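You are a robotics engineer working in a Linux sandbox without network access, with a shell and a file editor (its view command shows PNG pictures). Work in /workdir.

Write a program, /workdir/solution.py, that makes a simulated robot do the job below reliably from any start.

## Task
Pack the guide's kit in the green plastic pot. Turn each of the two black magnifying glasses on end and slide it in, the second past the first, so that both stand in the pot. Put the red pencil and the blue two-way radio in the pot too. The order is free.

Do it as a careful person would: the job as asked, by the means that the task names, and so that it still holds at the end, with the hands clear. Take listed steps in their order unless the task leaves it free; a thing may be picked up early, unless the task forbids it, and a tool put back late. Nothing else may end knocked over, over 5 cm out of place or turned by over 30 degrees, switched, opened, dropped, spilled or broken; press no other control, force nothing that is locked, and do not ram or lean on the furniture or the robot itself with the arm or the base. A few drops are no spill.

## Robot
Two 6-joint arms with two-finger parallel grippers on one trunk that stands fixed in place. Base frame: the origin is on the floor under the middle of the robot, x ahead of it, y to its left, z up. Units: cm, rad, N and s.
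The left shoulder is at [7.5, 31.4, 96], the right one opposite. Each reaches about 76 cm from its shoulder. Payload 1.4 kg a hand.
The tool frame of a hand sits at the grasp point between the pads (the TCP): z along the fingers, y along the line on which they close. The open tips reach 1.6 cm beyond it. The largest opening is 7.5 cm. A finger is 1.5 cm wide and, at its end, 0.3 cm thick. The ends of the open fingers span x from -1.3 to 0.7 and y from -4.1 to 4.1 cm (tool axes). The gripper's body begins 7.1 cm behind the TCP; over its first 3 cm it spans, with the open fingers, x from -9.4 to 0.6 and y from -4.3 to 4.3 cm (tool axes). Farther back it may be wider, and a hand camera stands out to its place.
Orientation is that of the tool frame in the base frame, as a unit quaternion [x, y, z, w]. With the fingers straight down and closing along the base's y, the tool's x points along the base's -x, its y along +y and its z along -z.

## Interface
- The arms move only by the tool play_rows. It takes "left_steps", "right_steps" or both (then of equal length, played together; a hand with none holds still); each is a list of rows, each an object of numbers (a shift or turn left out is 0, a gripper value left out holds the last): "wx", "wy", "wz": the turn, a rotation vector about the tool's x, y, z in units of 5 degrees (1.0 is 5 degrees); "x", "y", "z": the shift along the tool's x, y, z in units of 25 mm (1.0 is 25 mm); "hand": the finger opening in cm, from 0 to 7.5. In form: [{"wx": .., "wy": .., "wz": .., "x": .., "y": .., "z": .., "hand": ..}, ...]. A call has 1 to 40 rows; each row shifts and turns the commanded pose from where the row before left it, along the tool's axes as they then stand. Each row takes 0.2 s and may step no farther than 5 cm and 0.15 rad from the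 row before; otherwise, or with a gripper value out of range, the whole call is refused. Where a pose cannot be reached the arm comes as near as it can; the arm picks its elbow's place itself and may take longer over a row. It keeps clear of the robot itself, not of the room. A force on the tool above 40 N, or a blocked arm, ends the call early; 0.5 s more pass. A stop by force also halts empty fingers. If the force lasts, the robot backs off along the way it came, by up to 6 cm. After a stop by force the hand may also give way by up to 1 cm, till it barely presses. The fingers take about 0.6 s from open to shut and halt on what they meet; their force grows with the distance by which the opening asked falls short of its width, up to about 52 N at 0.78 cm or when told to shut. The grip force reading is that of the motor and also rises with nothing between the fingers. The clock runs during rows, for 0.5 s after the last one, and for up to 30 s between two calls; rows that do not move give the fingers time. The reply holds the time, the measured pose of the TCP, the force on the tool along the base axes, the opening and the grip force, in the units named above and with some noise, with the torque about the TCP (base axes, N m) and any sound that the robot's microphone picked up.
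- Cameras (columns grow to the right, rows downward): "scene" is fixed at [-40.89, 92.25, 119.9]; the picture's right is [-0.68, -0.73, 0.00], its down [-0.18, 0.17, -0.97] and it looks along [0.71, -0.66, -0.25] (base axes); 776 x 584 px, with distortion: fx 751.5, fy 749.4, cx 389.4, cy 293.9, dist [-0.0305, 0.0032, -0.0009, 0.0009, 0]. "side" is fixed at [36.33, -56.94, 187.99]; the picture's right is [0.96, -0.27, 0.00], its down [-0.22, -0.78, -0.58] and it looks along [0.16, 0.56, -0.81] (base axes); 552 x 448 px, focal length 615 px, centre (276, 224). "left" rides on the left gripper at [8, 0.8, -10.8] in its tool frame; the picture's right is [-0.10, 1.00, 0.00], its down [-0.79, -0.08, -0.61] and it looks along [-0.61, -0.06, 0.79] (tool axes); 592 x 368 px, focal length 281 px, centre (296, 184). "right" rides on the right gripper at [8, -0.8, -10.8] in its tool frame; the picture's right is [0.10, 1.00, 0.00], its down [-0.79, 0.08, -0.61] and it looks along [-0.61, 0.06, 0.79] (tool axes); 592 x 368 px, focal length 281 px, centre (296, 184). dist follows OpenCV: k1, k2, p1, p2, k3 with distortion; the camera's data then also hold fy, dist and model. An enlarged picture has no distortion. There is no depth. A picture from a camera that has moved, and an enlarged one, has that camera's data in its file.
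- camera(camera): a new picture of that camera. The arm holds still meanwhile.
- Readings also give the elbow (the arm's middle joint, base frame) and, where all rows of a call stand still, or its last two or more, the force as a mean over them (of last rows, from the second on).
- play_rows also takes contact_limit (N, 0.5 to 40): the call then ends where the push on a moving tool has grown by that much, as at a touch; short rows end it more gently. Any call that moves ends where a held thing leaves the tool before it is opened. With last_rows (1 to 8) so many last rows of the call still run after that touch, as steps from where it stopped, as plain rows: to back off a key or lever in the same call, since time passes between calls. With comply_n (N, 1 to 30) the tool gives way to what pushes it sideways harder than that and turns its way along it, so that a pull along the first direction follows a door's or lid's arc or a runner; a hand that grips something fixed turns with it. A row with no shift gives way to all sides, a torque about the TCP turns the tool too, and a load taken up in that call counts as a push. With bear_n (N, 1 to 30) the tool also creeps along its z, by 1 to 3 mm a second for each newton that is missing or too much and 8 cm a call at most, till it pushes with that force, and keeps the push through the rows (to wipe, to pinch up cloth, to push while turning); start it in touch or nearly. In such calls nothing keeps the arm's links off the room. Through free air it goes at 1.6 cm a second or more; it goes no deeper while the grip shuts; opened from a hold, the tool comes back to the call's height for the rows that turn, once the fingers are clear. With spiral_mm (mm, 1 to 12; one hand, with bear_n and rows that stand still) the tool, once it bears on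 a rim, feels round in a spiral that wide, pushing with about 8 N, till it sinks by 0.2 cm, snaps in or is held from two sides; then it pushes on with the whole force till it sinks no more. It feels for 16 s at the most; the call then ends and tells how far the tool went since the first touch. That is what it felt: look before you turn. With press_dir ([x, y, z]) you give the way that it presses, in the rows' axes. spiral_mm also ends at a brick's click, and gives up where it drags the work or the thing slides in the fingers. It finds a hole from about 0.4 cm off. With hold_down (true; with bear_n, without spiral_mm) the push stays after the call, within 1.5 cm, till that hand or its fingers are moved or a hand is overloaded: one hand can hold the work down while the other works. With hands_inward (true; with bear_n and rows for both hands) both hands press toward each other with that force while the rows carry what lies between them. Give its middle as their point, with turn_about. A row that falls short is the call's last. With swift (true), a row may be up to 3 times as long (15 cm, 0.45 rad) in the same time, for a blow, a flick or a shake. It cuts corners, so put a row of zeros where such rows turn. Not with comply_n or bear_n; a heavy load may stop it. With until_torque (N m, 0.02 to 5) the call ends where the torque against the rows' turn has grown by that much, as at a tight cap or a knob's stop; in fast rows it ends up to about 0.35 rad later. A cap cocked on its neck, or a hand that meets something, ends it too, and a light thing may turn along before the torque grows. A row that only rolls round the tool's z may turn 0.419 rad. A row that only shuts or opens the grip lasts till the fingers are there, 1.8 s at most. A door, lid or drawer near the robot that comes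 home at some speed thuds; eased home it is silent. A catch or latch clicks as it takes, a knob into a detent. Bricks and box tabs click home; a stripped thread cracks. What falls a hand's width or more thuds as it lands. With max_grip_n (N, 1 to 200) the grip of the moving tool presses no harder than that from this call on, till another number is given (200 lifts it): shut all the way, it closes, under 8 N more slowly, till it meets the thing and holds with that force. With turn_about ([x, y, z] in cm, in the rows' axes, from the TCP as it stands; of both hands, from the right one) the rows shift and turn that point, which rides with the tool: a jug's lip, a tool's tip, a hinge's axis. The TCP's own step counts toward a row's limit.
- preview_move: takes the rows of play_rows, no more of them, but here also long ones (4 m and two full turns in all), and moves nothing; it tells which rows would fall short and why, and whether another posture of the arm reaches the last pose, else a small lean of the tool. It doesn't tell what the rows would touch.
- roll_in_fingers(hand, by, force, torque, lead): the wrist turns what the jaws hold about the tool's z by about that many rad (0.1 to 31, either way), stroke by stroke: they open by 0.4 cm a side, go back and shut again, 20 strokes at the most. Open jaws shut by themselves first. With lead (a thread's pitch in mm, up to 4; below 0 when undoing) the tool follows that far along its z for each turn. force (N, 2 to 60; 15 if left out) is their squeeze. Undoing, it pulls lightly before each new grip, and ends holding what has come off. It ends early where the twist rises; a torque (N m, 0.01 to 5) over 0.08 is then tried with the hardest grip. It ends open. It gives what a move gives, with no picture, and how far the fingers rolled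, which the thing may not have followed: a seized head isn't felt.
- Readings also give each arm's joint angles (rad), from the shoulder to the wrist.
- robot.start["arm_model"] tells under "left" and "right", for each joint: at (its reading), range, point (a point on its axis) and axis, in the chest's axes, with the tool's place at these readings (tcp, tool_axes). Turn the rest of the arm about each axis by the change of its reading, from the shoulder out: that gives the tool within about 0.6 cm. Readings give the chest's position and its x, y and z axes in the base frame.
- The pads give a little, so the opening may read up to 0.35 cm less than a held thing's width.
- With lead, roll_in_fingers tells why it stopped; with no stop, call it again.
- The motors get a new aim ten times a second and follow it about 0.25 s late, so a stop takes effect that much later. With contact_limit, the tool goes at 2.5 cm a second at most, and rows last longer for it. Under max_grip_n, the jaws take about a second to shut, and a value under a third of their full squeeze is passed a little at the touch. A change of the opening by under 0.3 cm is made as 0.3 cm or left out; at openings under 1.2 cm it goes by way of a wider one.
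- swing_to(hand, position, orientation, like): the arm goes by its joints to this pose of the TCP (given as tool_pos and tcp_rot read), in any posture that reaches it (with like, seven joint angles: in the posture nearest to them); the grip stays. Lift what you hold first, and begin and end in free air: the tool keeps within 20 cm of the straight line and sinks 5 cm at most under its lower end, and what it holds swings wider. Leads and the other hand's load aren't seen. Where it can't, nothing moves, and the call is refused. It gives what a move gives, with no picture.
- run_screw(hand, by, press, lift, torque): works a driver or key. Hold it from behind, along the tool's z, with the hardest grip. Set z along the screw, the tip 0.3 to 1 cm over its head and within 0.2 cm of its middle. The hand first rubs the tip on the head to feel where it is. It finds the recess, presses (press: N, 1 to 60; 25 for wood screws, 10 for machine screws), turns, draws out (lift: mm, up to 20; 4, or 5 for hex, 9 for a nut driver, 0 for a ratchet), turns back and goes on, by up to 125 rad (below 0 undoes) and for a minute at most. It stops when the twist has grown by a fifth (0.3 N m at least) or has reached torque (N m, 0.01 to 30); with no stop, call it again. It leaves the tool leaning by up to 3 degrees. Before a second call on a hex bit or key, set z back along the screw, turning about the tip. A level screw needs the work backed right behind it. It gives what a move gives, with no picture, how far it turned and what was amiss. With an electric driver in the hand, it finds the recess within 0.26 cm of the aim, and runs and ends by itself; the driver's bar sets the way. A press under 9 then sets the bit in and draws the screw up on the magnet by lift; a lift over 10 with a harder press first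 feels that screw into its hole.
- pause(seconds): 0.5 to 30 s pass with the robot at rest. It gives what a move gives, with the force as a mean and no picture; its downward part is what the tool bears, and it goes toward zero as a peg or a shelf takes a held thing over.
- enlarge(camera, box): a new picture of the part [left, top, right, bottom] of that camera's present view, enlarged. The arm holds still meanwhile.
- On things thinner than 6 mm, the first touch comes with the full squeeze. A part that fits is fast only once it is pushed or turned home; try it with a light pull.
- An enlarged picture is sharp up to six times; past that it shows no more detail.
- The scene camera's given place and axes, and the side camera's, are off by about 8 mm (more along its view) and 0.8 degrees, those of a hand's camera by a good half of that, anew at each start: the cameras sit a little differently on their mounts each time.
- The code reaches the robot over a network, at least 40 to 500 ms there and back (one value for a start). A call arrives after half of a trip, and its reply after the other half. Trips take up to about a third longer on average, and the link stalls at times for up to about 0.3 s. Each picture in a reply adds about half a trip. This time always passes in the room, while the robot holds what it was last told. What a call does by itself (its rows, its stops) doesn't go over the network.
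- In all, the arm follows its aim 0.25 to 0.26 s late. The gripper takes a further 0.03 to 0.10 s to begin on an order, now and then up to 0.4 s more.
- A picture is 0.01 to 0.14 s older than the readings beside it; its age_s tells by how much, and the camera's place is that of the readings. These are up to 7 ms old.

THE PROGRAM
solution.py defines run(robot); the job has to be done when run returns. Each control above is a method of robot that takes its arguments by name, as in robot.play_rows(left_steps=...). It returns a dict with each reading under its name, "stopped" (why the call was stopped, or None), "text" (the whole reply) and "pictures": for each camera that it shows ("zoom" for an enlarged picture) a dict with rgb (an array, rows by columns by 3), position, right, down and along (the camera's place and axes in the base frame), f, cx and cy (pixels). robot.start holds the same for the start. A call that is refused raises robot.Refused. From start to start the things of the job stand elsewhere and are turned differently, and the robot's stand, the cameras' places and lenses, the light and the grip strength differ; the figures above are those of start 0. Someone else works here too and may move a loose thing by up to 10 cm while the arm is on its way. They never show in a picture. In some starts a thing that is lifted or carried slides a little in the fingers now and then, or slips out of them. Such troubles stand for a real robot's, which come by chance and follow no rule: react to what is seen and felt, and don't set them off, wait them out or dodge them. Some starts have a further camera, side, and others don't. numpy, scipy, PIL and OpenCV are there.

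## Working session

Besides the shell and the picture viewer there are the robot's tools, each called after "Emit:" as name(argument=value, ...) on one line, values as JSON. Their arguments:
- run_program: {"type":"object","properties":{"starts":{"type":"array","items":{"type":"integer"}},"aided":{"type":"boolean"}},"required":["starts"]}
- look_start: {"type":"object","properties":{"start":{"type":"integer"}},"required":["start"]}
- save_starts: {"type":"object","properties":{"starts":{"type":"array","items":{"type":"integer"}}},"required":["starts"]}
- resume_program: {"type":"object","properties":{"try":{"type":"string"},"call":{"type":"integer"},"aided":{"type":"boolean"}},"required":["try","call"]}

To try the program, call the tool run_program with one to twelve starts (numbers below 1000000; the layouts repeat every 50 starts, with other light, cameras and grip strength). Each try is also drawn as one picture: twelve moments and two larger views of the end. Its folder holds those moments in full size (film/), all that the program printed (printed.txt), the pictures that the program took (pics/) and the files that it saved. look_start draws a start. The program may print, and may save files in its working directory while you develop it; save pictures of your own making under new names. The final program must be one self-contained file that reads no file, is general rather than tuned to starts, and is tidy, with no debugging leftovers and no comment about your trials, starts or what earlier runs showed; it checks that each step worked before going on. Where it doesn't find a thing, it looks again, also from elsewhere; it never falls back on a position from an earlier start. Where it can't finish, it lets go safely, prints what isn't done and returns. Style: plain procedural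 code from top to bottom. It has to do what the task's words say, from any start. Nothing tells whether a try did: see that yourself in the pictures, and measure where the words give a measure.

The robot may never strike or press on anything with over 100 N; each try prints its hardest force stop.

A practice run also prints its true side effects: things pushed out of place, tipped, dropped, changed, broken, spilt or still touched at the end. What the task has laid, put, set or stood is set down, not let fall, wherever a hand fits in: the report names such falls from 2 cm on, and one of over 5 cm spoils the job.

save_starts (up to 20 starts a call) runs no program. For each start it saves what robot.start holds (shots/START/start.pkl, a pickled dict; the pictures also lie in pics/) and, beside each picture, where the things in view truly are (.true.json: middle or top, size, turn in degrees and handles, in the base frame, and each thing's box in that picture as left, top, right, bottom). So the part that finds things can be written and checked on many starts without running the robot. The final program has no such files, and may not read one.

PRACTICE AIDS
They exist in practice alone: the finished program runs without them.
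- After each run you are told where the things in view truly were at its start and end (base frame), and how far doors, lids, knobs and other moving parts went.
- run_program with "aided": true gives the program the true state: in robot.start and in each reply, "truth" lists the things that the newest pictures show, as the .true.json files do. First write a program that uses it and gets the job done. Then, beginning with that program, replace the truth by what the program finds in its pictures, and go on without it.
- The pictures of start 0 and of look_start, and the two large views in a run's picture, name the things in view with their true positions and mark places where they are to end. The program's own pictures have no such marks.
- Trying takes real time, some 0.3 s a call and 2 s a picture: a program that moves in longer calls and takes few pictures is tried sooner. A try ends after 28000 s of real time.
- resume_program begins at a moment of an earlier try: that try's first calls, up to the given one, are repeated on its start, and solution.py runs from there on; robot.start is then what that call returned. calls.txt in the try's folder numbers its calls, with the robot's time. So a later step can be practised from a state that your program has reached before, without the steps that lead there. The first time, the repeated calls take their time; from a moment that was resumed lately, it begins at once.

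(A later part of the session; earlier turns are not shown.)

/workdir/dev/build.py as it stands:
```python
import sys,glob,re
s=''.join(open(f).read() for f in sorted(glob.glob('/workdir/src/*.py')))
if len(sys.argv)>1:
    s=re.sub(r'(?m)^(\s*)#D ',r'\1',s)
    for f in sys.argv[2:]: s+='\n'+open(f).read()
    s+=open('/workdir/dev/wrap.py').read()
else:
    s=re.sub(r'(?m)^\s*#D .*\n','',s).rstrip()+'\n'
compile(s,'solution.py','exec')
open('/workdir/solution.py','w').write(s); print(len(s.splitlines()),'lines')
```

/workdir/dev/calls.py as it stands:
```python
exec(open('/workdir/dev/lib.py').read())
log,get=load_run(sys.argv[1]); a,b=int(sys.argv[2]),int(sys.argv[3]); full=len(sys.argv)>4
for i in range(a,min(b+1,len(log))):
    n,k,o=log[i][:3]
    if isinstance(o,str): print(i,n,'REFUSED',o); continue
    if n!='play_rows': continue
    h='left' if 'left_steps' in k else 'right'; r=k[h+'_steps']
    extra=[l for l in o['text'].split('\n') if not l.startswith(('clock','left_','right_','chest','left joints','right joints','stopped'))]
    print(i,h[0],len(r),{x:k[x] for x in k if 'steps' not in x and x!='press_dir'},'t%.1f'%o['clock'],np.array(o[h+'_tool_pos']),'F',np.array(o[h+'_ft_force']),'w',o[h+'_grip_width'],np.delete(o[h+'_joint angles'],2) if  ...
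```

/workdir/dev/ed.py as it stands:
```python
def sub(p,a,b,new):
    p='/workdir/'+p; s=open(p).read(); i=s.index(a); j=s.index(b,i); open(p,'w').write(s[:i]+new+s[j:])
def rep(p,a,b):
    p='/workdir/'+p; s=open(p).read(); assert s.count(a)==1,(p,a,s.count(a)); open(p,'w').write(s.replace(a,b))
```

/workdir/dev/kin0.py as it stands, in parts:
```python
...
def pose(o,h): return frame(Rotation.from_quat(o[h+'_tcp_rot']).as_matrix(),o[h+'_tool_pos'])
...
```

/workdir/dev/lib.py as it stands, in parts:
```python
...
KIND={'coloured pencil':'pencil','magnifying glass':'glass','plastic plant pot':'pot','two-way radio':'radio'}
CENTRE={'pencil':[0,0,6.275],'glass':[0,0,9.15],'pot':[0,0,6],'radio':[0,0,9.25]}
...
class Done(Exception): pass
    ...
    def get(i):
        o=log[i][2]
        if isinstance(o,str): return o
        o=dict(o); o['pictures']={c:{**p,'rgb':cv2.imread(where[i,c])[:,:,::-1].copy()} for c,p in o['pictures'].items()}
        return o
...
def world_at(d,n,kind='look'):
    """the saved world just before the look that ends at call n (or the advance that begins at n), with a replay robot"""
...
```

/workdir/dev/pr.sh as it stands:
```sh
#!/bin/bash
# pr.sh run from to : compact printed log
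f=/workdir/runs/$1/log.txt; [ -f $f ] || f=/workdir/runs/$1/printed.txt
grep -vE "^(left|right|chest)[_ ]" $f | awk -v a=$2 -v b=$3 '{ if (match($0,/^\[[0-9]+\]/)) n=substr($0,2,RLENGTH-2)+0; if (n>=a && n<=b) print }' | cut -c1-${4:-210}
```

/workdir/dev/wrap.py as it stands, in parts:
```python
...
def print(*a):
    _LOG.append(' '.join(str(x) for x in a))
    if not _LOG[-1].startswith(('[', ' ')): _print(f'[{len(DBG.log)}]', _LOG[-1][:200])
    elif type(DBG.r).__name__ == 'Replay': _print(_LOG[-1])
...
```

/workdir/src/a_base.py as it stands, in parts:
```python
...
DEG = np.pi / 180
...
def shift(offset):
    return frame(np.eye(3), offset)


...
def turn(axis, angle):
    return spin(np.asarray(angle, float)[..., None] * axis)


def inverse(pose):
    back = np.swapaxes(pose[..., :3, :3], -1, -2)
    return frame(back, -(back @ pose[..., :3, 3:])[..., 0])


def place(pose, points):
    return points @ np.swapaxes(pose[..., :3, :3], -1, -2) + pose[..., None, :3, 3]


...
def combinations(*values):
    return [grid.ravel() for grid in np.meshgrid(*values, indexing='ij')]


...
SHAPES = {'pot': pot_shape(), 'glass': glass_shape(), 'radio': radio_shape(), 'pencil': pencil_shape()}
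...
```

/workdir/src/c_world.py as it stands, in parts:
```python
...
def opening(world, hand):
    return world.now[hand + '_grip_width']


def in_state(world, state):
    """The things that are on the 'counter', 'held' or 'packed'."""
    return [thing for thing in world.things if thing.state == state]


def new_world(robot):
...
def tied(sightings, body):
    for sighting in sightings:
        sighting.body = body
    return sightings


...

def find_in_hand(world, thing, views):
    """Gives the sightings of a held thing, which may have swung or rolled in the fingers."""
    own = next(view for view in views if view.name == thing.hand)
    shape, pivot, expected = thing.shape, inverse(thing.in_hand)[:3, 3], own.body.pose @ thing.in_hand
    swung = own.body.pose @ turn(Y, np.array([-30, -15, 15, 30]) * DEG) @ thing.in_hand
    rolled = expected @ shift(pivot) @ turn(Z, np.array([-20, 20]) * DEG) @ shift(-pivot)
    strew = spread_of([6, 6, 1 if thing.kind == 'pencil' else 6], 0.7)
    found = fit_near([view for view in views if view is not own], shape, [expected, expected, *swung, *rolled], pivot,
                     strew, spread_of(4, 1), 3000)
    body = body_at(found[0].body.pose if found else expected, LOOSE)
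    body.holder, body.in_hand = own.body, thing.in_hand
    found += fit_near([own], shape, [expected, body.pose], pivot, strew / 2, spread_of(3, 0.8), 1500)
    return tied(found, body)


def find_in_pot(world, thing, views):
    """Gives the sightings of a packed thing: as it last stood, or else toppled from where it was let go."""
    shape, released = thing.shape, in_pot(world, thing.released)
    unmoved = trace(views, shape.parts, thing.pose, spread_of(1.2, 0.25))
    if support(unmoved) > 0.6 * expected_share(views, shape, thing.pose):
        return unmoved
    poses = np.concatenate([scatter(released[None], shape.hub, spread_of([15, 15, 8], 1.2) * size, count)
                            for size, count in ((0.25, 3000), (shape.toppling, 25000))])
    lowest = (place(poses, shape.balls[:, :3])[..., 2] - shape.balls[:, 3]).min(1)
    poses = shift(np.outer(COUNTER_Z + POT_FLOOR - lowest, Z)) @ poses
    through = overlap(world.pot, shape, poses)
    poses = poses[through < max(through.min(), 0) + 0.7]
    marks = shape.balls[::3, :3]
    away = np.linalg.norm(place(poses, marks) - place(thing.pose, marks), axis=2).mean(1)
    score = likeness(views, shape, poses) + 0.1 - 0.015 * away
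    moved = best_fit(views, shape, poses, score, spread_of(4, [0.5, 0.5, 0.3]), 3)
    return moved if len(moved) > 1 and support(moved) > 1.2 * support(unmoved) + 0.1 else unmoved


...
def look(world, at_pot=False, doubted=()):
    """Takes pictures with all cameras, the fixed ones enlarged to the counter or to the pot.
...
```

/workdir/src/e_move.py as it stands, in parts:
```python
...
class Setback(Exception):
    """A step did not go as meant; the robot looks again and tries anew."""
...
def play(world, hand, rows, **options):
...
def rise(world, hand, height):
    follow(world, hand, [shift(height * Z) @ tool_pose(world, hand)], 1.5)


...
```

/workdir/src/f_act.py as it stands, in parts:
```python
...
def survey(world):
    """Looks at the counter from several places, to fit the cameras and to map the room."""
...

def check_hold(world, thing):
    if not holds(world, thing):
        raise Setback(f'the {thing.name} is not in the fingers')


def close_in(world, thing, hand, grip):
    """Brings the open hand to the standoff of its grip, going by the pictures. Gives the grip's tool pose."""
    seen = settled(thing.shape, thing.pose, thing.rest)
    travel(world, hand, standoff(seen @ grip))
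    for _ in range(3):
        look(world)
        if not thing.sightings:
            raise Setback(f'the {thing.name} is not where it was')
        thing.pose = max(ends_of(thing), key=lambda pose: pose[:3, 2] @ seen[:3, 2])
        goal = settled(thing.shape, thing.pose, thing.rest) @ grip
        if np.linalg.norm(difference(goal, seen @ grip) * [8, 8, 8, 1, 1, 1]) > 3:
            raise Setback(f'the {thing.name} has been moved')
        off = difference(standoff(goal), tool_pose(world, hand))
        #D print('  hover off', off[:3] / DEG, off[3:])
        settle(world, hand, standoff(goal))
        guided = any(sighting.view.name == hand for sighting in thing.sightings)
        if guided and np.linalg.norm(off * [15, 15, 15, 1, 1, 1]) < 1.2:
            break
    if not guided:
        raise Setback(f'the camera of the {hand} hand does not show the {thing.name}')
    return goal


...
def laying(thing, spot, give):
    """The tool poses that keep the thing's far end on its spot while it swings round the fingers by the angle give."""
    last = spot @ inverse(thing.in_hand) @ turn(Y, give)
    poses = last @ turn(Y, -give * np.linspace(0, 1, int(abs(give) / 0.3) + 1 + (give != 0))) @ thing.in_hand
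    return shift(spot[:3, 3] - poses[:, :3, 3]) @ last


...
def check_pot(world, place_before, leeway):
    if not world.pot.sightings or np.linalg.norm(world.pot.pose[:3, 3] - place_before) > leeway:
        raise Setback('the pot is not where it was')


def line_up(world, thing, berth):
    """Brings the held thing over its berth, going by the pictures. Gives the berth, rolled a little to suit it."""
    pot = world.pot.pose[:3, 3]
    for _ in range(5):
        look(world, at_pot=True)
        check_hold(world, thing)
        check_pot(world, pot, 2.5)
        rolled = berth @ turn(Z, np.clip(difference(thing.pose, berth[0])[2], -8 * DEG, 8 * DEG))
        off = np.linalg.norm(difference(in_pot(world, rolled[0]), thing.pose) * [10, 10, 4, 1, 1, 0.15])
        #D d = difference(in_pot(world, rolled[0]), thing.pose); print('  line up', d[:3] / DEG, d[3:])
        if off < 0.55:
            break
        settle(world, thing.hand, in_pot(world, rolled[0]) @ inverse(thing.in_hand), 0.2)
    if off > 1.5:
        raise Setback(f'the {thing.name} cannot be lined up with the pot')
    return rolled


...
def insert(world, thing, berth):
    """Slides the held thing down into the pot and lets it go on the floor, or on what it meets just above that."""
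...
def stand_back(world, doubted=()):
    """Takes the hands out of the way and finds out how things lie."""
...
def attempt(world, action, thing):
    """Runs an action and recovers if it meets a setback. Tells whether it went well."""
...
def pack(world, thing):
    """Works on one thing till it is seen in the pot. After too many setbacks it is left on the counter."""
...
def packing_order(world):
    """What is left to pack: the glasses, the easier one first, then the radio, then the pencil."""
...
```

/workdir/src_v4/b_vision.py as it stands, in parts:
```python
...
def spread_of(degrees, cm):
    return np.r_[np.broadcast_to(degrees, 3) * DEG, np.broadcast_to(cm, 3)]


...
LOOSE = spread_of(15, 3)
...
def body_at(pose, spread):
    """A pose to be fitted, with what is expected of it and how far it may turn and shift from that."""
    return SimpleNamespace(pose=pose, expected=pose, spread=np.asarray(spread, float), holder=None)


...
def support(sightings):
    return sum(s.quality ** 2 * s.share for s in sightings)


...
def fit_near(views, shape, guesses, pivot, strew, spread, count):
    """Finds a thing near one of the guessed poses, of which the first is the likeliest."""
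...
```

```bash
cd /workdir && cat > /tmp/e2.py <<'EOF'
import sys; sys.path.insert(0,'dev')
from ed import *
sub('src/c_world.py','def find_in_hand(','def find_in_pot(','''def find_in_hand(world, thing, views):
    """Gives the sightings of a held thing, which may have swung or rolled in the fingers."""
    own = next(view for view in views if view.name == thing.hand)
    others = [view for view in views if view is not own]
    shape, pivot, expected = thing.shape, inverse(thing.in_hand)[:3, 3], own.body.pose @ thing.in_hand
    swung = own.body.pose @ turn(Y, np.outer(np.arange(15, 91, 15), [-1, 1]).ravel() * DEG) @ thing.in_hand
    rolled = expected @ shift(pivot) @ turn(Z, np.array([-20, 20]) * DEG) @ shift(-pivot)
    strew = spread_of([6, 6, 1 if thing.kind == 'pencil' else 6], 0.7)
    found = fit_near(others, shape, [expected, expected, *swung[:4], *rolled], pivot, strew, spread_of(4, 1), 3000)
    if support(found) < 0.3:
        farther = fit_near(others, shape, swung[4:], pivot, strew, spread_of(4, 1), 3000)
        found = farther if support(farther) > 0.6 else found
    body = body_at(found[0].body.pose if found else expected, LOOSE)
    body.holder, body.in_hand = own.body, thing.in_hand
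    found += fit_near([own], shape, [expected, body.pose], pivot, strew / 2, spread_of(3, 0.8), 1500)
    return tied(found, body)


''')
rep('src/f_act.py','''    if off > 1.5:
        raise''','''    if off > 1.5 or not thing.sightings:
        raise''')
EOF
python3 /tmp/e2.py
cat > dev/mk_resume.py <<'EOF'
import sys,pickle,base64,zlib
d,n=sys.argv[1],int(sys.argv[2])
states,room=pickle.load(open(d+'/states.pkl','rb'))
i,tag,b=[x for x in states if x[1][0]=='advance' and x[0]<=n][-1]
blob=base64.b64encode(zlib.compress(pickle.dumps((b,room)))).decode()
open('/workdir/dev/main_resume.py','w').write(f'''

def run(robot):
    import base64, zlib, pickle
    b, room = pickle.loads(zlib.decompress(base64.b64decode("{blob}")))
    world = pickle.loads(b); world.room = room; world.robot = robot; room.wall = np.floor(room.wall) + 0.2
    for t in world.things: t.shape = SHAPES[t.kind]; t.sightings = [1]
    world.now = robot.pause(seconds=0.5)
    look(world)
    for t in in_state(world, 'held'): pack(world, t)
    for thing in packing_order(world)[:{sys.argv[3]}]: pack(world, thing)
    stand_back(world, doubted=world.things)
    print('end', [t.state for t in world.things])
''')
print('resume at call',i-1,tag)
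EOF
cat > dev/main_droop.py <<'EOF'


def run(robot):
    world = new_world(robot)
    survey(world)
    rng = np.random.default_rng(int(abs(world.pot.pose[0, 3]) * 1000))
    for glass, height in zip(packing_order(world)[:2], rng.permutation([5.5, 9.0])):
        for _ in range(4):
            if glass.state == 'counter': attempt(world, advance, glass)
        hand = glass.hand
        play(world, hand, [{'hand': 0.0}], max_grip_n=2)
        with suppress(Setback): rise(world, hand, height)
        play(world, hand, [{'hand': 0.0}], max_grip_n=200)
        rise(world, hand, 2)
        print('drooped by rise', height, 'width', opening(world, hand))
        pack(world, glass)
    stand_back(world, doubted=world.things)
    print('end', [t.state for t in world.things])
EOF
python3 dev/mk_resume.py runs/018_start45 149 1 && python3 dev/build.py dbg dev/main_resume.py; sed -n '146,152p' runs/018_start45/calls.txt | cut -c1-150
```

```text
resume at call 148 ('advance', 'radio')
1806 lines
146 186.8 s enlarge
147 187.0 s camera
148 187.2 s camera
149 191.8 s enlarge
150 192.1 s enlarge
151 192.4 s camera
152 192.6 s camera
```

Emit:
resume_program(try="018_start45", call=148, aided=true)

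```text
start 45: the program ran to its end; ended at 364 s after 144 calls; force stops 0; side effects: none; picture: runs/019_start45/film.png
truly, at the start (base frame, cm): magnifying glass middle [47.9, 31.2, 70.6], turned 85.0 degrees; plastic plant pot middle [64.4, 8.0, 76.0], turned -2.0 degrees; magnifying glass middle [43.5, 6.8, 70.6], turned -90.0 degrees; coloured pencil middle [58.4, -12.3, 70.4], turned 155.0 degrees; two-way radio middle [54.5, -21.9, 79.2], turned -179.0 degrees; computer mouse middle [45.2, 53.8, 71.9], turned -60.0 degrees; award certificate stand middle [61.0, 53.8, 92.0], turned -88.0 degrees
truly, at the end (base frame, cm): magnifying glass middle [66.8, 9.1, 79.2], turned 43.0 degrees; plastic plant pot middle [64.6, 7.7, 76.0], turned -1.0 degrees; magnifying glass middle [67.7, 7.5, 79.5], turned 7.0 degrees; coloured pencil middle [58.1, -10.6, 70.4], turned 143.0 degrees; two-way radio middle [62.5, 7.8, 79.6], turned -91.0 degrees; computer mouse middle [45.2, 53.8, 71.9], turned -60.0 degrees; award certificate stand middle [61.0, 53.8, 92.0], turned -88.0 degrees
truly, parts that move: binocular cupboard door turns from 0 (shut) to 100 (open) degrees: 0 at the start, 0 to 0 on the way, 0 at the end; magnifier cupboard door turns from 0 (shut) to 100 (open) degrees: 0 at the start, 0 to 0 on the way, 0 at the end
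[145] end ['counter', 'packed', 'packed', 'counter', 'packed']
real 563 cpu 46
```

```bash
cd /workdir && dev/pr.sh 019_start45 0 200 200 | grep -v "\] look"; python3 dev/build.py dbg dev/main_droop.py
```

```text
[6] PLAN radio counter right transfer by body cost 0.6 dip -24 s 5.9
  hover off [ 3.8 -0.6  0.5] [-0.1  1.1 -0.6]
  hover off [ 0.6 -0.9  0.5] [ 0.1 -0.2  0.5]
  step lag [ 0.1  0.1 -1. ] F [-9.4 -0.4  2.3]
  grasp off [-0.3  0.1 -0.3] [-0.1  0.   0.1]
  width 5.75 58.9
[30] PLAN radio held NONE
  aside at [ 47.2 -26.1] give -0.0 cost 1.1405020574723819
  step lag [-0.2  0.  -0.5] F [-0.4 -0.4  0.1]
[47] PLAN radio counter right transfer [49. -8.] cost 4.2 dip -36 s 15.1
  hover off [1.1 0.7 0.4] [-0.   0.2 -1. ]
  step lag [-0.1 -0.2 -0.2] F [-8.4 -0.8  2.7]
  grasp off [-0.5  0.3  0. ] [-0.2 -0.  -0.1]
  width 0.94 31.9
  swung [-6.1 -1.9 -5.1] axis [0.2 0.  1. ]
[66] PLAN radio held right transfer [49. -8.] cost 3.6 dip 47 s 15.4
  step lag [-0.1 -0.  -0.9] F [1.7 2.6 0.5]
[86] PLAN radio counter left insert at [-2.2  0. ] cost 1.1 dip 30 s 15.3
  hover off [-3.2 -1.2 -5.1] [ 0.5 -1.5 -0.2]
  hover off [1.7 0.8 1.6] [-0.3  0.5  0.4]
  step lag [ 0.2 -0.4 -0.5] F [-4.7  3.4  1.9]
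  grasp off [ 0.1  0.2 -0.1] [-0.1  0.  -0.2]
  width 1.03 59.4
[106] PLAN radio held left insert at [-2.2  0. ] cost 0.5 dip 30 s 15.3
  line up [-2.4 -5.  -0. ] [ 1.1 -0.9  1.3]
  line up [ 0.4 -0.2  0. ] [-0.1  0.1  0.1]
  step lag [ 0.2 -0.  -2.1] F [1.3 0.3 0.2]
  aside 0.0 pot 0.0
  step lag [0.3 0.1 0. ] F [0.3 0.6 0.7]
  aside 0.3 pot 0.3
  step lag [ 0.   0.1 -0.1] F [ 2.9 -0.4  0.7]
  step lag [-0.   0.2 -0.1] F [ 0.4 -0.5  0.5]
end ['counter', 'packed', 'packed', 'counter', 'packed']
1811 lines
```

Emit:
run_program(starts=[43,48,49,5], aided=true)

```text
start 43: the program ran to its end; ended at 306 s after 209 calls; force stops 0; side effects: none; picture: runs/020_start43/film.png
truly, at the start (base frame, cm): magnifying glass middle [49.8, 14.7, 70.6], turned -7.0 degrees; plastic plant pot middle [58.0, -1.1, 76.0], turned 95.0 degrees; magnifying glass middle [43.5, -2.1, 70.6], turned -90.0 degrees; coloured pencil middle [59.7, -17.9, 70.4], turned -93.0 degrees; two-way radio middle [63.1, -27.6, 79.2], turned 43.0 degrees; computer mouse middle [45.2, 44.9, 71.9], turned -60.0 degrees; award certificate stand middle [61.0, 44.9, 92.0], turned -88.0 degrees
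truly, at the end (base frame, cm): magnifying glass middle [59.7, 0.9, 78.1], turned 50.0 degrees; plastic plant pot middle [58.3, -0.9, 76.0], turned 94.0 degrees; magnifying glass middle [61.9, 0.6, 78.9], turned 25.0 degrees; coloured pencil middle [59.7, -17.9, 70.4], turned -93.0 degrees; two-way radio middle [63.1, -27.6, 79.2], turned 43.0 degrees; computer mouse middle [45.2, 44.9, 71.9], turned -60.0 degrees; award certificate stand middle [61.0, 44.9, 92.0], turned -88.0 degrees
truly, parts that move: binocular cupboard door turns from 0 (shut) to 100 (open) degrees: 0 at the start, 0 to 0 on the way, 0 at the end; magnifier cupboard door turns from 0 (shut) to 100 (open) degrees: 0 at the start, 0 to 0 on the way, 0 at the end
[27] Setback: the first glass is not in the fingers
[62] drooped by rise 9.0 width 1.31
[115] drooped by rise 5.5 width 1.31
[116] Setback: stopped in row 3 (left hand): the held thing left the tool; the commanded pose is now the measured one
[210] end ['counter', 'packed', 'packed', 'counter', 'counter']
real 831 cpu 55

start 48: the program ran to its end; ended at 230 s after 165 calls; force stops 0; side effects: none; picture: runs/020_start48/film.png
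truly, at the start (base frame, cm): magnifying glass middle [47.5, 24.3, 70.6], turned 3.0 degrees; plastic plant pot middle [59.1, -0.1, 76.0], turned 1.0 degrees; magnifying glass middle [39.6, 6.4, 70.6], turned -93.0 degrees; coloured pencil middle [42.3, -27.3, 70.4], turned -157.0 degrees; two-way radio middle [63.4, -24.5, 79.2], turned -24.0 degrees; award certificate stand middle [54.7, 48.0, 92.0], turned -88.0 degrees; computer mouse middle [38.9, 48.0, 71.9], turned -60.0 degrees
truly, at the end (base frame, cm): magnifying glass middle [61.8, 0.2, 79.2], turned -1.0 degrees; plastic plant pot middle [59.4, -0.1, 76.0], turned 0.0 degrees; magnifying glass middle [63.2, -0.8, 78.9], turned -30.0 degrees; coloured pencil middle [42.3, -27.3, 70.4], turned -157.0 degrees; two-way radio middle [63.4, -24.5, 79.2], turned -24.0 degrees; award certificate stand middle [54.7, 48.0, 92.0], turned -88.0 degrees; computer mouse middle [38.9, 48.0, 71.9], turned -60.0 degrees
truly, parts that move: binocular cupboard door turns from 0 (shut) to 100 (open) degrees: 0 at the start, 0 to 0 on the way, 0 at the end; magnifier cupboard door turns from 0 (shut) to 100 (open) degrees: 0 at the start, 0 to 0 on the way, 0 at the end
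[30] drooped by rise 5.5 width 1.3
[41] Setback: the first glass cannot be lined up with the pot
[127] drooped by rise 9.0 width 1.33
[166] end ['counter', 'packed', 'packed', 'counter', 'counter']
real 661 cpu 44

start 49: the program ran to its end; ended at 167 s after 140 calls; force stops 0; side effects: none; picture: runs/020_start49/film.png
truly, at the start (base frame, cm): magnifying glass middle [46.4, 19.5, 70.6], turned -17.0 degrees; plastic plant pot middle [48.1, -7.2, 76.0], turned 75.0 degrees; magnifying glass middle [33.3, 1.0, 70.6], turned -90.0 degrees; coloured pencil middle [40.0, -24.8, 70.4], turned 6.0 degrees; two-way radio middle [60.7, -20.6, 79.2], turned -13.0 degrees; award certificate stand middle [50.8, 48.0, 92.0], turned -88.0 degrees; computer mouse middle [35.0, 48.0, 71.9], turned -60.0 degrees
truly, at the end (base frame, cm): magnifying glass middle [49.5, -9.9, 78.5], turned -58.0 degrees; plastic plant pot middle [48.1, -7.2, 76.0], turned 75.0 degrees; magnifying glass middle [51.4, -9.4, 79.0], turned -43.0 degrees; coloured pencil middle [40.0, -24.8, 70.4], turned 6.0 degrees; two-way radio middle [60.7, -20.6, 79.2], turned -13.0 degrees; award certificate stand middle [50.8, 48.0, 92.0], turned -88.0 degrees; computer mouse middle [35.0, 48.0, 71.9], turned -60.0 degrees
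truly, parts that move: binocular cupboard door turns from 0 (shut) to 100 (open) degrees: 0 at the start, 0 to 0 on the way, 0 at the end; magnifier cupboard door turns from 0 (shut) to 100 (open) degrees: 0 at the start, 0 to 0 on the way, 0 at the end
[42] drooped by rise 5.5 width 1.29
[95] drooped by rise 9.0 width 1.29
[141] end ['counter', 'packed', 'packed', 'counter', 'counter']
real 463 cpu 38

start 5: the program ran to its end; ended at 218 s after 155 calls; force stops 0; side effects: none; picture: runs/020_start5/film.png
truly, at the start (base frame, cm): magnifying glass middle [53.7, 26.7, 70.6], turned 82.0 degrees; plastic plant pot middle [60.2, 5.5, 76.0], turned -84.0 degrees; magnifying glass middle [43.5, 6.5, 70.6], turned -90.0 degrees; coloured pencil middle [44.9, -24.8, 70.4], turned 40.0 degrees; two-way radio middle [65.0, -16.8, 79.2], turned 136.0 degrees; computer mouse middle [45.2, 53.5, 71.9], turned -60.0 degrees; award certificate stand middle [61.0, 53.5, 92.0], turned -88.0 degrees
truly, at the end (base frame, cm): magnifying glass middle [62.1, 5.8, 78.0], turned 27.0 degrees; plastic plant pot middle [60.4, 5.4, 76.0], turned -82.0 degrees; magnifying glass middle [63.1, 8.1, 78.9], turned 61.0 degrees; coloured pencil middle [44.9, -24.8, 70.4], turned 40.0 degrees; two-way radio middle [65.0, -16.8, 79.2], turned 136.0 degrees; computer mouse middle [45.2, 53.5, 71.9], turned -60.0 degrees; award certificate stand middle [61.0, 53.5, 92.0], turned -88.0 degrees
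truly, parts that move: magnifier cupboard door turns from 0 (shut) to 100 (open) degrees: 0 at the start, 0 to 0 on the way, 0 at the end; binocular cupboard door turns from 0 (shut) to 100 (open) degrees: 0 at the start, 0 to 0 on the way, 0 at the end
[36] drooped by rise 5.5 width 1.31
[91] drooped by rise 9.0 width 1.3
[156] end ['counter', 'packed', 'packed', 'counter', 'counter']
real 603 cpu 42
```

```bash
cd /workdir && for s in 43 48 49 5; do echo == $s; dev/pr.sh 020_start$s 0 300 170 | grep -E "PLAN|Setback|droop|line up|aside at|/h:" | sed -E 's/look pot[^ ]* (.*)([a-z]{3}\/h:[^)]*\)?).*/look \2/' ; done
```

```text
== 43
[13] PLAN first glass counter right insert at [0. 0.] cost 1.4 dip 24 s 15.4
Setback: the first glass is not in the fingers
[35] PLAN first glass counter right insert at [0. 0.] cost 1.1 dip 24 s 15.4
drooped by rise 9.0 width 1.31
[62] PLAN first glass held right insert at [0. 0.] cost 0.5 dip 24 s 15.4
[68] look gla/h:sc9si8le9ri9(0.0 0.1 -0.0)
  line up [-1.   1.7  0. ] [-0.6 -0.3  0.9]
[76] look gla/h:sc9si7le9ri9(0.1 0.0 -0.0)
  line up [-0.2  0.3  0. ] [-0.  -0.  -0.5]
[81] look gla/h:sc9si8le9ri9(0.1 0.1 0.0)
[86] look gla/h:sc8si5ri9(-0.1 -0.1 0.3)
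[94] PLAN second glass counter left transfer [52. 22.] cost 4.9 dip -18 s 14.6
drooped by rise 5.5 width 1.31
[115] PLAN second glass held left transfer [52. 22.] cost 4.3 dip -18 s 14.6
Setback: stopped in row 3 (left hand): the held thing left the tool; the commanded pose is now the measured one
[123] PLAN second glass counter left transfer [52. 16.] cost 4.9 dip -24 s 14.5
[143] PLAN second glass held left transfer [52. 16.] cost 4.3 dip -24 s 14.5
[148] look gla/h:sc8si9le9(-0.0 0.2 -0.0)
[158] PLAN second glass counter left insert at [-1.  -0.6] cost 2.0 dip 6 s 15.1
[172] PLAN second glass held left insert at [-1.  -0.6] cost 1.4 dip 6 s 15.1
[178] look gla/h:sc8si7ri9le9(0.1 0.0 0.0)
  line up [-0.4  4.   0. ] [ 0.4  0.3 -1. ]
[185] look gla/h:sc8si7ri9le9(0.2 0.1 -0.0)
  line up [ 0.3 -0.3  0. ] [0.  0.4 0.1]
[190] look gla/h:sc6si7ri9le8(0.1 -0.0 0.1)
[195] look gla/h:sc6si6le9(0.0 0.4 0.2)
== 48
[13] PLAN first glass counter left insert at [0. 0.] cost 1.1 dip 6 s 15.1
drooped by rise 5.5 width 1.3
[30] PLAN first glass held left insert at [0. 0.] cost 0.5 dip 6 s 15.1
[36] look gla/h:(-0.4 0.3 -6.8)
  line up [-1.3 -0.4  0. ] [ 0.5 -0.2 -0.3]
[41] look gla/h:(-0.4 0.3 -6.7)
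  line up [-0.7  0.4  0. ] [ 0.1 -0.2 -0. ]
Setback: the first glass cannot be lined up with the pot
[46] look gla/h:(-0.4 0.3 -6.7)
[46] PLAN first glass held left insert at [0. 0.] cost 0.6 dip 6 s 15.1
[52] look gla/h:si6(1.5 1.9 -3.7)
  line up [-16.2  23.5  -0. ] [-5.7 -5.1 -4.4]
[60] look gla/h:sc8si8le9(0.1 0.1 -0.0)
  line up [ 7.4  5.8 -0. ] [-1.5  2.  -4.5]
[68] look gla/h:sc9si8ri9le9(0.0 0.1 0.2)
  line up [-0.8 -0.2 -0. ] [ 0.4 -0.7  0.4]
[76] look gla/h:sc9si8ri9le9(0.1 0.1 0.1)
  line up [-0.2 -0.4 -0. ] [ 0.5 -0.5  0.4]
[84] look gla/h:sc9si9ri9le9(0.1 0.1 0.1)
  line up [ 0.5  0.2 -0. ] [ 0.3 -0.3 -0.5]
[89] look gla/h:sc9si7ri9le9(0.1 0.1 0.1)
[94] look gla/h:sc8si6(0.1 0.1 0.1)
[103] PLAN second glass counter left insert at [-1.2  0. ] cost 1.6 dip -6 s 14.9
drooped by rise 9.0 width 1.33
[127] PLAN second glass held left insert at [-1.2  0. ] cost 0.9 dip -6 s 14.9
[133] look gla/h:sc9si9ri9le9(0.1 -0.0 0.0)
  line up [-1.5 16.7 -0. ] [-4.6 -1.2 -0.7]
[141] look gla/h:sc9si7ri9le9(0.1 0.0 0.1)
  line up [-0.2  0.  -0. ] [ 0.2  0.3 -0. ]
[146] look gla/h:sc7si7ri7le9(0.1 -0.0 0.1)
[151] look gla/h:sc7si6ri6le9(0.2 0.1 0.1)
== 49
[13] PLAN first glass counter left insert at [0. 0.] cost 1.2 dip 6 s 15.1
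drooped by rise 5.5 width 1.29
[42] PLAN first glass held left insert at [0. 0.] cost 0.6 dip 6 s 15.1
[48] look gla/h:sc7si7ri9le9(0.0 -0.0 -0.0)
  line up [ 5.   8.6 -0. ] [-2.3  0.7  0.1]
[55] look gla/h:sc8si6ri9le9(0.1 0.1 0.0)
  line up [ 0.2 -0.2 -0. ] [-0.2 -0.1  0.2]
[60] look gla/h:sc7si7ri9le9(0.1 0.1 0.1)
[65] look gla/h:sc7si6ri6le9(0.1 0.1 0.1)
[74] PLAN second glass counter left insert at [-1.   0.6] cost 3.6 dip -0 s 15.0
drooped by rise 9.0 width 1.29
[95] PLAN second glass held left insert at [-1.   0.6] cost 0.8 dip -0 s 15.0
[101] look gla/h:sc9si9ri9le9(0.1 0.1 -0.1)
  line up [ 5.3 19.9 -8.1] [-6.   0.1 -0.7]
[109] look gla/h:sc8si9ri9le9(0.1 0.1 0.1)
  line up [ 0.1 -0.7 -1.6] [ 0.5  0.2 -0. ]
[115] look gla/h:sc9si8ri8le9(0.1 0.1 0.0)
  line up [ 0.2 -0.2 -0.1] [ 0.1  0.2 -0.1]
[120] look gla/h:sc8si9ri9le9(0.1 0.1 0.2)
[125] look gla/h:sc8si7ri8le5(0.1 0.1 0.1)
== 5
[13] PLAN first glass counter left insert at [0. 0.] cost 1.2 dip -0 s 15.0
drooped by rise 5.5 width 1.31
[36] PLAN first glass held left insert at [0. 0.] cost 0.6 dip -0 s 15.0
[42] look gla/h:sc8si9ri9le9(0.1 0.0 0.1)
  line up [-3.6  0.7  0. ] [-0.9 -1.6 -0.9]
[50] look gla/h:sc8si9ri9le9(0.1 0.0 0.1)
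  line up [ 0.7 -0.1  0. ] [ 0.   0.1 -0.3]
[55] look gla/h:sc8si9ri9le9(0.1 0.1 0.1)
[60] look gla/h:sc7si7ri8le7(0.1 0.1 0.0)
[68] PLAN second glass counter left transfer [49. 35.] cost 4.1 dip -36 s 14.2
drooped by rise 9.0 width 1.3
[91] PLAN second glass held left transfer [49. 35.] cost 3.5 dip -36 s 14.2
[96] look gla/h:sc9si9le9(-0.2 0.4 -0.1)
[107] PLAN second glass counter left insert at [-1.  -0.6] cost 1.3 dip -0 s 15.0
[119] PLAN second glass held left insert at [-1.  -0.6] cost 0.7 dip -0 s 15.0
[125] look gla/h:sc9si7ri8le9(0.1 -0.0 0.1)
  line up [-1.6 -2.8  0. ] [ 0.2 -1.1 -0.1]
[131] look gla/h:sc9si7ri9le9(0.1 0.1 0.0)
  line up [-0.2  0.1  0. ] [-0.2 -0.2 -0.1]
[136] look gla/h:sc7si6ri8le9(0.2 0.3 -0.0)
[141] look gla/h:sc7si8ri7(0.3 0.1 0.1)
```

```bash
cd /workdir && cat dev/show.py | head -30; python3 dev/show.py 020_start48 330 36; python3 dev/calls.py runs/020_start48 18 33 f | cut -c1-150
```

```text
exec(open('/workdir/dev/lib.py').read())
d='/workdir/runs/'+sys.argv[1]; log,get=load_run(d); looks=pickle.load(open(d+'/looks.pkl','rb')); ims=[]
H=int(sys.argv[2])
for n in map(int,sys.argv[3:]):
    L=min(looks,key=lambda l:abs(l[0]-n)); end,vs,things=L[:3]; row=[]
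    for j,(name,cam,f,c) in enumerate(vs):
        p=list(get(end-len(vs)+j)['pictures'].values())[0]
        v=make_view(p,name,body_at(cam,FINE),np.eye(4))
        im=v.rgb[:,:,::-1].copy(); im=(255*(im/255.)**0.75).astype(np.uint8)
        for i,(kind,state,pose) in enumerate(things):
            if pose is None: continue
            for q in project(v,place(pose,outline(v,SHAPES[kind].parts,pose)[0]))[0]: cv2.circle(im,tuple(np.round(q).astype(int)),0 if name in HANDS else 1,[(255,255,255),(0,255,255),(255,0,255),(0,255,0),(255,255,0)][i],-1)
        if name in HANDS and things[0][2] is not None:
            q=project(v,things[0][2][:3,3]+12*Z)[0]; x=int(np.clip(q[0]-150,0,im.shape[1]-300)); im=im[:,x:x+300]
        im=cv2.resize(im,(im.shape[1]*H//im.shape[0],H),interpolation=cv2.INTER_AREA); cv2.putText(im,f'{end} {name}',(3,14),0,0.5,(0,255,255),1); row.append(im)
    ims.append(np.hstack(row))
W=max(i.shape[1] for i in ims); cv2.imwrite('/workdir/dev/m1.png',np.vstack([np.pad(i,((0,0),(0,W-i.shape[1]),(0,0))) for i in ims]))
19 l 1 {} t36.8 [39.28 -0.52 77.54] F [ 2.1 -1.   0.7] w 3.22 [ 0.84  1.09  1.01  1.11  1.64 -0.81] 
20 l 3 {} t38.2 [39.05 -0.14 73.39] F [-7.6  8.3  2.1] w 3.22 [ 0.84  1.14  1.08  0.99  1.64 -0.83] 
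21 l 9 {'bear_n': 3} t40.8 [38.94 -0.09 72.81] F [-4.5  4.9  5.7] w 3.22 [ 0.84  1.16  1.07  0.99  1.64 -0.83] 
22 l 1 {} t41.9 [39.03 -0.16 72.84] F [-1.7  0.8  4.4] w 2.01 [ 0.84  1.16  1.07  0.99  1.64 -0.83] 
23 l 4 {'bear_n': 3} t43.5 [39.04 -0.15 72.82] F [-0.8  2.2  5.8] w 2.01 [ 0.84  1.16  1.07  0.99  1.64 -0.83] 
24 l 1 {'max_grip_n': 200} t44.7 [39.09 -0.17 72.86] F [-2.6  1.8  5.6] w 1.3 [ 0.84  1.16  1.07  0.99  1.64 -0.83] 
25 l 4 {} t46.2 [38.68  0.25 75.27] F [ 0.4 -1.  -2.8] w 1.3 [ 0.84  1.11  1.07  1.05  1.64 -0.83] 
26 l 1 {'max_grip_n': 2} t47.7 [38.65  0.23 75.42] F [-0.2  0.9 -2.1] w 1.4 [ 0.84  1.1   1.08  1.05  1.64 -0.83] 
27 l 4 {} t49.3 [38.33  0.62 80.  ] F [-0.4  0.7 -3.1] w 1.4 [ 0.84  1.03  1.04  1.19  1.64 -0.83] 
28 l 1 {'max_grip_n': 200} t50.8 [38.29  0.6  80.03] F [-0.1 -0.1 -2.3] w 1.3 [ 0.84  1.03  1.04  1.19  1.64 -0.83] 
29 l 1 {} t51.7 [38.08  0.9  81.52] F [ 0.7 -0.3 -1.9] w 1.3 [ 0.84  1.01  1.01  1.25  1.64 -0.83] 
30 r 16 {} t55.9 [ 44.38 -24.67 100.31] F [-3.9  0.7 -2.5] w 7.5 [ 0.01  0.18  1.58  1.    1.05 -0.95] 
31 l 32 {} t63.2 [ 57.89   0.54 101.1 ] F [-0.3 -1.3  1.4] w 1.3 [ 0.51  0.46  1.81 -0.59  1.55 -0.04] 
```

View /workdir/dev/m1.png

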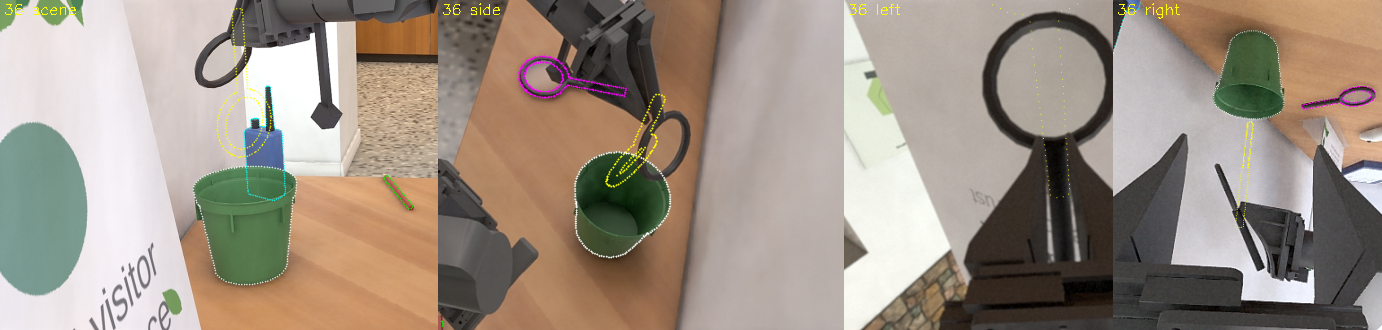

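```bash
cd /workdir && cat > /tmp/e3.py <<'EOF'
import sys; sys.path.insert(0,'dev')
from ed import *
sub('src/c_world.py','def find_in_hand(','    body = body_at(found[0].body.pose if found','''def find_in_hand(world, thing, views):
    """Gives the sightings of a held thing, which may have swung, rolled or slid in the fingers."""
    own = next(view for view in views if view.name == thing.hand)
    others = [view for view in views if view is not own]
    shape, pivot, expected = thing.shape, inverse(thing.in_hand)[:3, 3], own.body.pose @ thing.in_hand
    swung = own.body.pose @ turn(Y, np.array([-30, -15, 15, 30]) * DEG) @ thing.in_hand
    rolled = expected @ shift(pivot) @ turn(Z, np.array([-20, 20]) * DEG) @ shift(-pivot)
    strew = spread_of([6, 6, 1 if thing.kind == 'pencil' else 6], 0.7)
    found = fit_near(others, shape, [expected, expected, *swung, *rolled], pivot, strew, spread_of(4, 1), 3000)
    if support(found) < 0.25 * len(others):
        swing, slide = combinations(np.arange(-90, 91, 15) * DEG, np.arange(-2, 9, 2))
        astray = own.body.pose @ turn(Y, swing) @ thing.in_hand @ shift(np.outer(slide, Z))
        farther = fit_near(others, shape, [expected, *astray], pivot, strew, spread_of(4, 1), 1000)
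        found = farther if support(farther) > support(found) + 0.4 else found
''')
rep('src/f_act.py','''def close_in(''','''def check_seat(world, thing, at_pot=False):
    """Looks how the thing sits in the fingers. If that is far from what was thought, a new plan is needed."""
    before = thing.in_hand[:3, 3]
    check_hold(world, thing)
    look(world, at_pot)
    if np.linalg.norm(thing.in_hand[:3, 3] - before) > 3.5:
        raise Setback(f'the {thing.name} has shifted in the fingers')


def close_in(''')
rep('src/f_act.py','''    check_hold(world, thing)
    look(world)
    tools = laying(''','''    check_seat(world, thing)
    tools = laying(''')
rep('src/f_act.py','''        look(world, at_pot=True)
        check_hold(world, thing)
        check_pot(world, pot, 2.5)''','''        check_seat(world, thing, at_pot=True)
        check_pot(world, pot, 2.5)''')
EOF
python3 /tmp/e3.py; cat > dev/t25.py <<'EOF'
from lib import *
import lib
def chk(d,n):
    w,tag=world_at(d,n); t=in_state(w,'held')[0]; b=t.in_hand; t0=time.process_time()
    look(w,at_pot=tag[1])
    tr=[]
    for nm,k,o in w.robot.log[n-4:n]:
        if not isinstance(o,str) and o.get('truth'):
            x=o['truth']; tr+=x.get('things',[]) if isinstance(x,dict) else x
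    c=place(t.pose,np.array([CENTRE[t.kind]]))[0]
    es=[c-np.array(x['centre']) for x in tr if KIND.get(x['name'])==t.kind]
    return t.kind,''.join(s.view.name[:2] for s in t.sightings),np.linalg.norm((t.in_hand-b)[:3,3]),min(es,key=np.linalg.norm) if es else None,time.process_time()-t0
if __name__=='__main__':
    for n in (36,41,46,52): print(chk('/workdir/runs/020_start48',n))
    print(chk('/workdir/runs/018_start43',33))
EOF
cd dev && python3 t25.py
```

```text
('glass', 'scsirile', np.float64(9.762940061170859), array([0.33, 0.16, 0.17]), 2.249825335)
('glass', 'scsirile', np.float64(9.755546824438248), array([0.36, 0.14, 0.16]), 2.190508215)
('glass', 'scsile', np.float64(9.73951759996691), array([0.36, 0.11, 0.14]), 2.2865257239999996)
('glass', 'scsirile', np.float64(9.757957651298371), array([ 0.49, -0.  ,  0.13]), 2.2541884050000007)
('glass', 'scleri', np.float64(11.003026032991068), array([ 0.17, -0.13,  0.1 ]), 1.4460111359999992)
```

```bash
cd /workdir/dev && cat > t26.py <<'EOF'
from t25 import *
for d in sorted(glob.glob(sys.argv[1]))[int(sys.argv[2])::2]:
    looks=pickle.load(open(d+'/looks.pkl','rb')); out=[]
    for n,vs,things in looks:
        if any(s=='held' for k,s,p in things):
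            try: k,v,sh,e,dt=chk(d,n)
            except Exception as ex: print(d,n,repr(ex)); continue
            out.append(dt)
            if sh>2.5 or (e is not None and np.linalg.norm(e)>1.6): print(d[-12:],n,k,v,'%.1f'%sh,e,flush=True)
    print(d[-12:],len(out),'looks cpu mean %.1f max %.1f'%(np.mean(out),np.max(out)),flush=True)
EOF
(OMP_NUM_THREADS=1 python3 t26.py '/workdir/runs/018_*' 0 > /tmp/o0.txt 2>&1 &) ; OMP_NUM_THREADS=1 python3 t26.py '/workdir/runs/018_*' 1 > /tmp/o1.txt 2>&1; sleep 20; cat /tmp/o0.txt /tmp/o1.txt
```

```text
/018_start33 17 looks cpu mean 1.6 max 2.2
/018_start35 17 looks cpu mean 1.2 max 1.7
/018_start37 23 looks cpu mean 2.1 max 3.1
/018_start40 169 radio scsileri 2.5 [-0.23 -0.41  0.12]
/018_start40 240 pencil scsile 0.7 [-0.58 -0.77 -1.34]
/018_start40 17 looks cpu mean 1.9 max 2.8
/018_start42 16 looks cpu mean 1.6 max 2.4
/018_start45 13 looks cpu mean 2.0 max 2.3
/018_start34 243 pencil scrile 2.5 [-0.11 -0.72  2.22]
/018_start34 26 looks cpu mean 1.5 max 2.1
/018_start36 16 looks cpu mean 1.2 max 1.7
/018_start38 16 looks cpu mean 1.6 max 2.6
/018_start41 17 looks cpu mean 2.0 max 3.0
/018_start43 33 glass scleri 11.0 [ 0.17 -0.13  0.1 ]
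/018_start43 15 looks cpu mean 1.3 max 1.4
/018_start46 17 looks cpu mean 2.1 max 3.0
```

```bash
cd /workdir && python3 dev/mk_resume.py runs/018_start43 37 0 && python3 dev/build.py dbg dev/main_resume.py
```

```text
resume at call 36 ('advance', 'first glass')
1815 lines
```

Emit:
resume_program(try="018_start43", call=36, aided=true)

```text
start 43: the program ran to its end; ended at 169 s after 70 calls; force stops 0; side effects: none; picture: runs/021_start43/film.png
truly, at the start (base frame, cm): magnifying glass middle [49.8, 14.7, 70.6], turned -7.0 degrees; plastic plant pot middle [58.0, -1.1, 76.0], turned 95.0 degrees; magnifying glass middle [43.5, -2.1, 70.6], turned -90.0 degrees; coloured pencil middle [59.7, -17.9, 70.4], turned -93.0 degrees; two-way radio middle [63.1, -27.6, 79.2], turned 43.0 degrees; computer mouse middle [45.2, 44.9, 71.9], turned -60.0 degrees; award certificate stand middle [61.0, 44.9, 92.0], turned -88.0 degrees
truly, at the end (base frame, cm): magnifying glass middle [49.8, 14.7, 70.6], turned -7.0 degrees; plastic plant pot middle [61.5, -1.5, 76.0], turned 88.0 degrees; magnifying glass middle [64.0, 0.1, 79.5], turned 37.0 degrees; coloured pencil middle [59.7, -17.9, 70.4], turned -93.0 degrees; two-way radio middle [63.1, -27.6, 79.2], turned 43.0 degrees; computer mouse middle [45.2, 44.9, 71.9], turned -60.0 degrees; award certificate stand middle [61.0, 44.9, 92.0], turned -88.0 degrees
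truly, parts that move: binocular cupboard door turns from 0 (shut) to 100 (open) degrees: 0 at the start, 0 to 0 on the way, 0 at the end
[71] end ['counter', 'packed', 'counter', 'counter', 'counter']
real 282 cpu 18
```

```bash
cd /workdir && dev/pr.sh 021_start43 0 200 200 | sed -E 's/look pot[^ ]* /look /' | cut -c1-150; python3 dev/calls.py runs/021_start43 5 26 f | cut -c1-130
```

```text
[5] look gla/h:sc9le9ri9(-0.0 -0.2 0.1) gla/c:sc8le9 pen/c:sc9le9 rad/c:sc8le9 err [ 3 -5 -3] [ 0  0 -3]
[5] PLAN first glass held NONE
  aside at [49.   4.8] give -37.775583057719054 cost 2.2140802708118192
[9] look gla/h:sc4le9ri9(-0.2 0.1 0.1) gla/c:sc8le9 pen/c:sc9le8ri9 rad/c:sc8le8 err [ 2 -5 -3] [-3  0 -3]
  step lag [-0.2  0.  -0.4] F [-1.7 -0.2  0.1]
  step lag [-0.3 -0.6 -1.1] F [-0.4  0.2  3.6]
  step lag [-0.1 -0.1  0.3] F [0.4 1.1 1.8]
  step lag [0.4 0.1 0. ] F [-2.3  0.   0.8]
[25] look gla/c:sc8le9ri9 gla/c:sc8le9 pen/c:sc9le9ri9 rad/c:sc8le9 err [ 3 -6 -3] [-4  2 -2]
[25] PLAN first glass counter right insert at [0. 0.] cost 1.3 dip 6 s 15.1
[29] look gla/c:sc9le9ri9 gla/c:sc8le9 pen/c:sc9le9ri9 rad/c:sc8 err [ 2 -5 -3] [-4  0 -2]
  hover off [ 0.4  1.1 -0.3] [0.3 0.7 0.7]
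  step lag [-0.2 -0.1 -0.2] F [-4.  -1.7  3.4]
  grasp off [-0.1 -1.1 -0. ] [ 0.5 -0.   0.6]
  width 1.31 52.2
[40] PLAN first glass held right insert at [0. 0.] cost 0.5 dip 6 s 15.1
[45] look gla/h:sc9le9ri9(0.1 0.1 -0.0) gla/c:sc9 pen/c:sc9le9 rad/c:sc8le9 err [ 0 -7 -3] [2 0 0]
  line up [-1.7  0.7  0. ] [ 0.2 -0.7  0.4]
[50] look gla/h:sc9le9ri9(0.1 0.0 -0.0) gla/c:sc9 pen/c:sc9le8 rad/c:sc8le9 err [-1 -7 -3] [2 1 1]
  line up [-0.5  0.6  0. ] [-0.1 -0.1 -0. ]
  step lag [-0.1 -0.  -1.3] F [-0.1  1.3  2.2]
[54] look gla/h:sc9le9ri9(0.0 -0.0 0.1) gla/c:sc9 pen/c:sc9le8 rad/c:sc8le9 err [-1 -7 -3] [1 1 0]
  aside 0.1 pot 0.1
  step lag [-0.   0.1  0.2] F [-0.3  0.7  1.7]
[58] look gla/h:sc8le9ri9(0.1 0.1 0.0) gla/c:sc9 pen/c:sc9le8 rad/c:sc8le9 err [ 0 -7 -3] [1 1 1]
  aside 0.1 pot 0.0
  step lag [0.3 0.3 0.5] F [-4.  -2.   1.5]
  step lag [-0.1 -0.1 -0.4] F [-6.8 -3.2  0.7]
[65] look gla/p:le7ri9(0.1 0.3 0.0) gla/c:sc9 pen/c:sc9le8 rad/c:sc8le9 err [ 0 -7 -3] [1 0 0]
[71] look gla/p:sc9le7ri8(0.1 0.1 0.0) gla/c:sc8le9ri9 pen/c:sc9le9ri9 rad/c:sc8le9ri9 err [ 3 -5 -3] [-3  0 -2]
end ['counter', 'packed', 'counter', 'counter', 'counter']
5 r 35 {} t79.0 [48.26 -8.   87.79] F [-6.5 -1.3 -1. ] w 1.31 [0.28 0.63 1.52 0.79 1.23 1.83] 
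9 r 1 {} t82.4 [48.67 -7.74 87.27] F [-6.1 -0.7 -1.4] w 1.31 [0.26 0.71 1.43 0.87 1.17 1.81] 
10 r 3 {} t83.8 [49.   -7.96 84.27] F [-1.7 -0.2  0.1] w 1.31 [0.25 0.78 1.44 0.8  1.15 1.79] 
11 r 3 {} t85.1 [49.24 -9.58 81.87] F [-0.4  0.2  3.6] w 1.31 [0.2  0.82 1.49 0.71 1.1  1.72] 
12 r 4 {} t86.6 [ 49.11 -11.62  76.97] F [0.4 1.1 1.8] w 1.3 [0.17 0.91 1.54 0.61 1.13 1.7 ] 
13 r 3 {} t88.0 [ 48.8  -12.52  73.49] F [-2.3  0.   0.8] w 1.3 [0.15 0.99 1.53 0.56 1.14 1.68] 
14 r 1 {} t88.9 [ 48.98 -12.47  73.37] F [ 2.1  0.6 -0.1] w 1.3 [0.15 1.   1.52 0.57 1.14 1.67] 
15 r 1 {} t89.9 [ 49.03 -12.49  73.34] F [-6.9 -0.6  3.6] w 1.3 [0.15 1.   1.51 0.56 1.14 1.67] 
16 r 1 {} t90.8 [ 49.19 -12.48  73.39] F [ 0.   0.4 -1.6] w 1.3 [0.15 1.   1.52 0.56 1.15 1.67] 
17 r 10 {'bear_n': 3} t93.6 [ 49.34 -12.45  73.06] F [-5.3 -1.5  5.1] w 1.3 [0.15 1.01 1.51 0.55 1.14 1.67] 
18 r 1 {} t95.2 [ 49.25 -12.41  73.13] F [-2.6  0.5  1.7] w 1.58 [0.15 1.01 1.51 0.55 1.14 1.67] 
19 r 1 {} t96.3 [ 49.26 -12.41  73.13] F [-2.7 -1.   0.9] w 2.39 [0.15 1.01 1.51 0.55 1.14 1.67] 
20 r 1 {} t97.5 [ 49.26 -12.41  73.13] F [-2.7 -0.3 -0.4] w 3.19 [0.15 1.01 1.51 0.55 1.14 1.67] 
21 r 5 {} t99.2 [ 48.86 -14.26  77.65] F [ 2.2 -0.2 -4. ] w 3.19 [0.11 0.89 1.53 0.68 1.14 1.63] 
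25 r 8 {} t104.4 [ 48.75 -11.64  77.25] F [ 0.  -0.3 -1.9] w 3.19 [0.26 0.88 1.46 0.76 1.41 1.76] 
```

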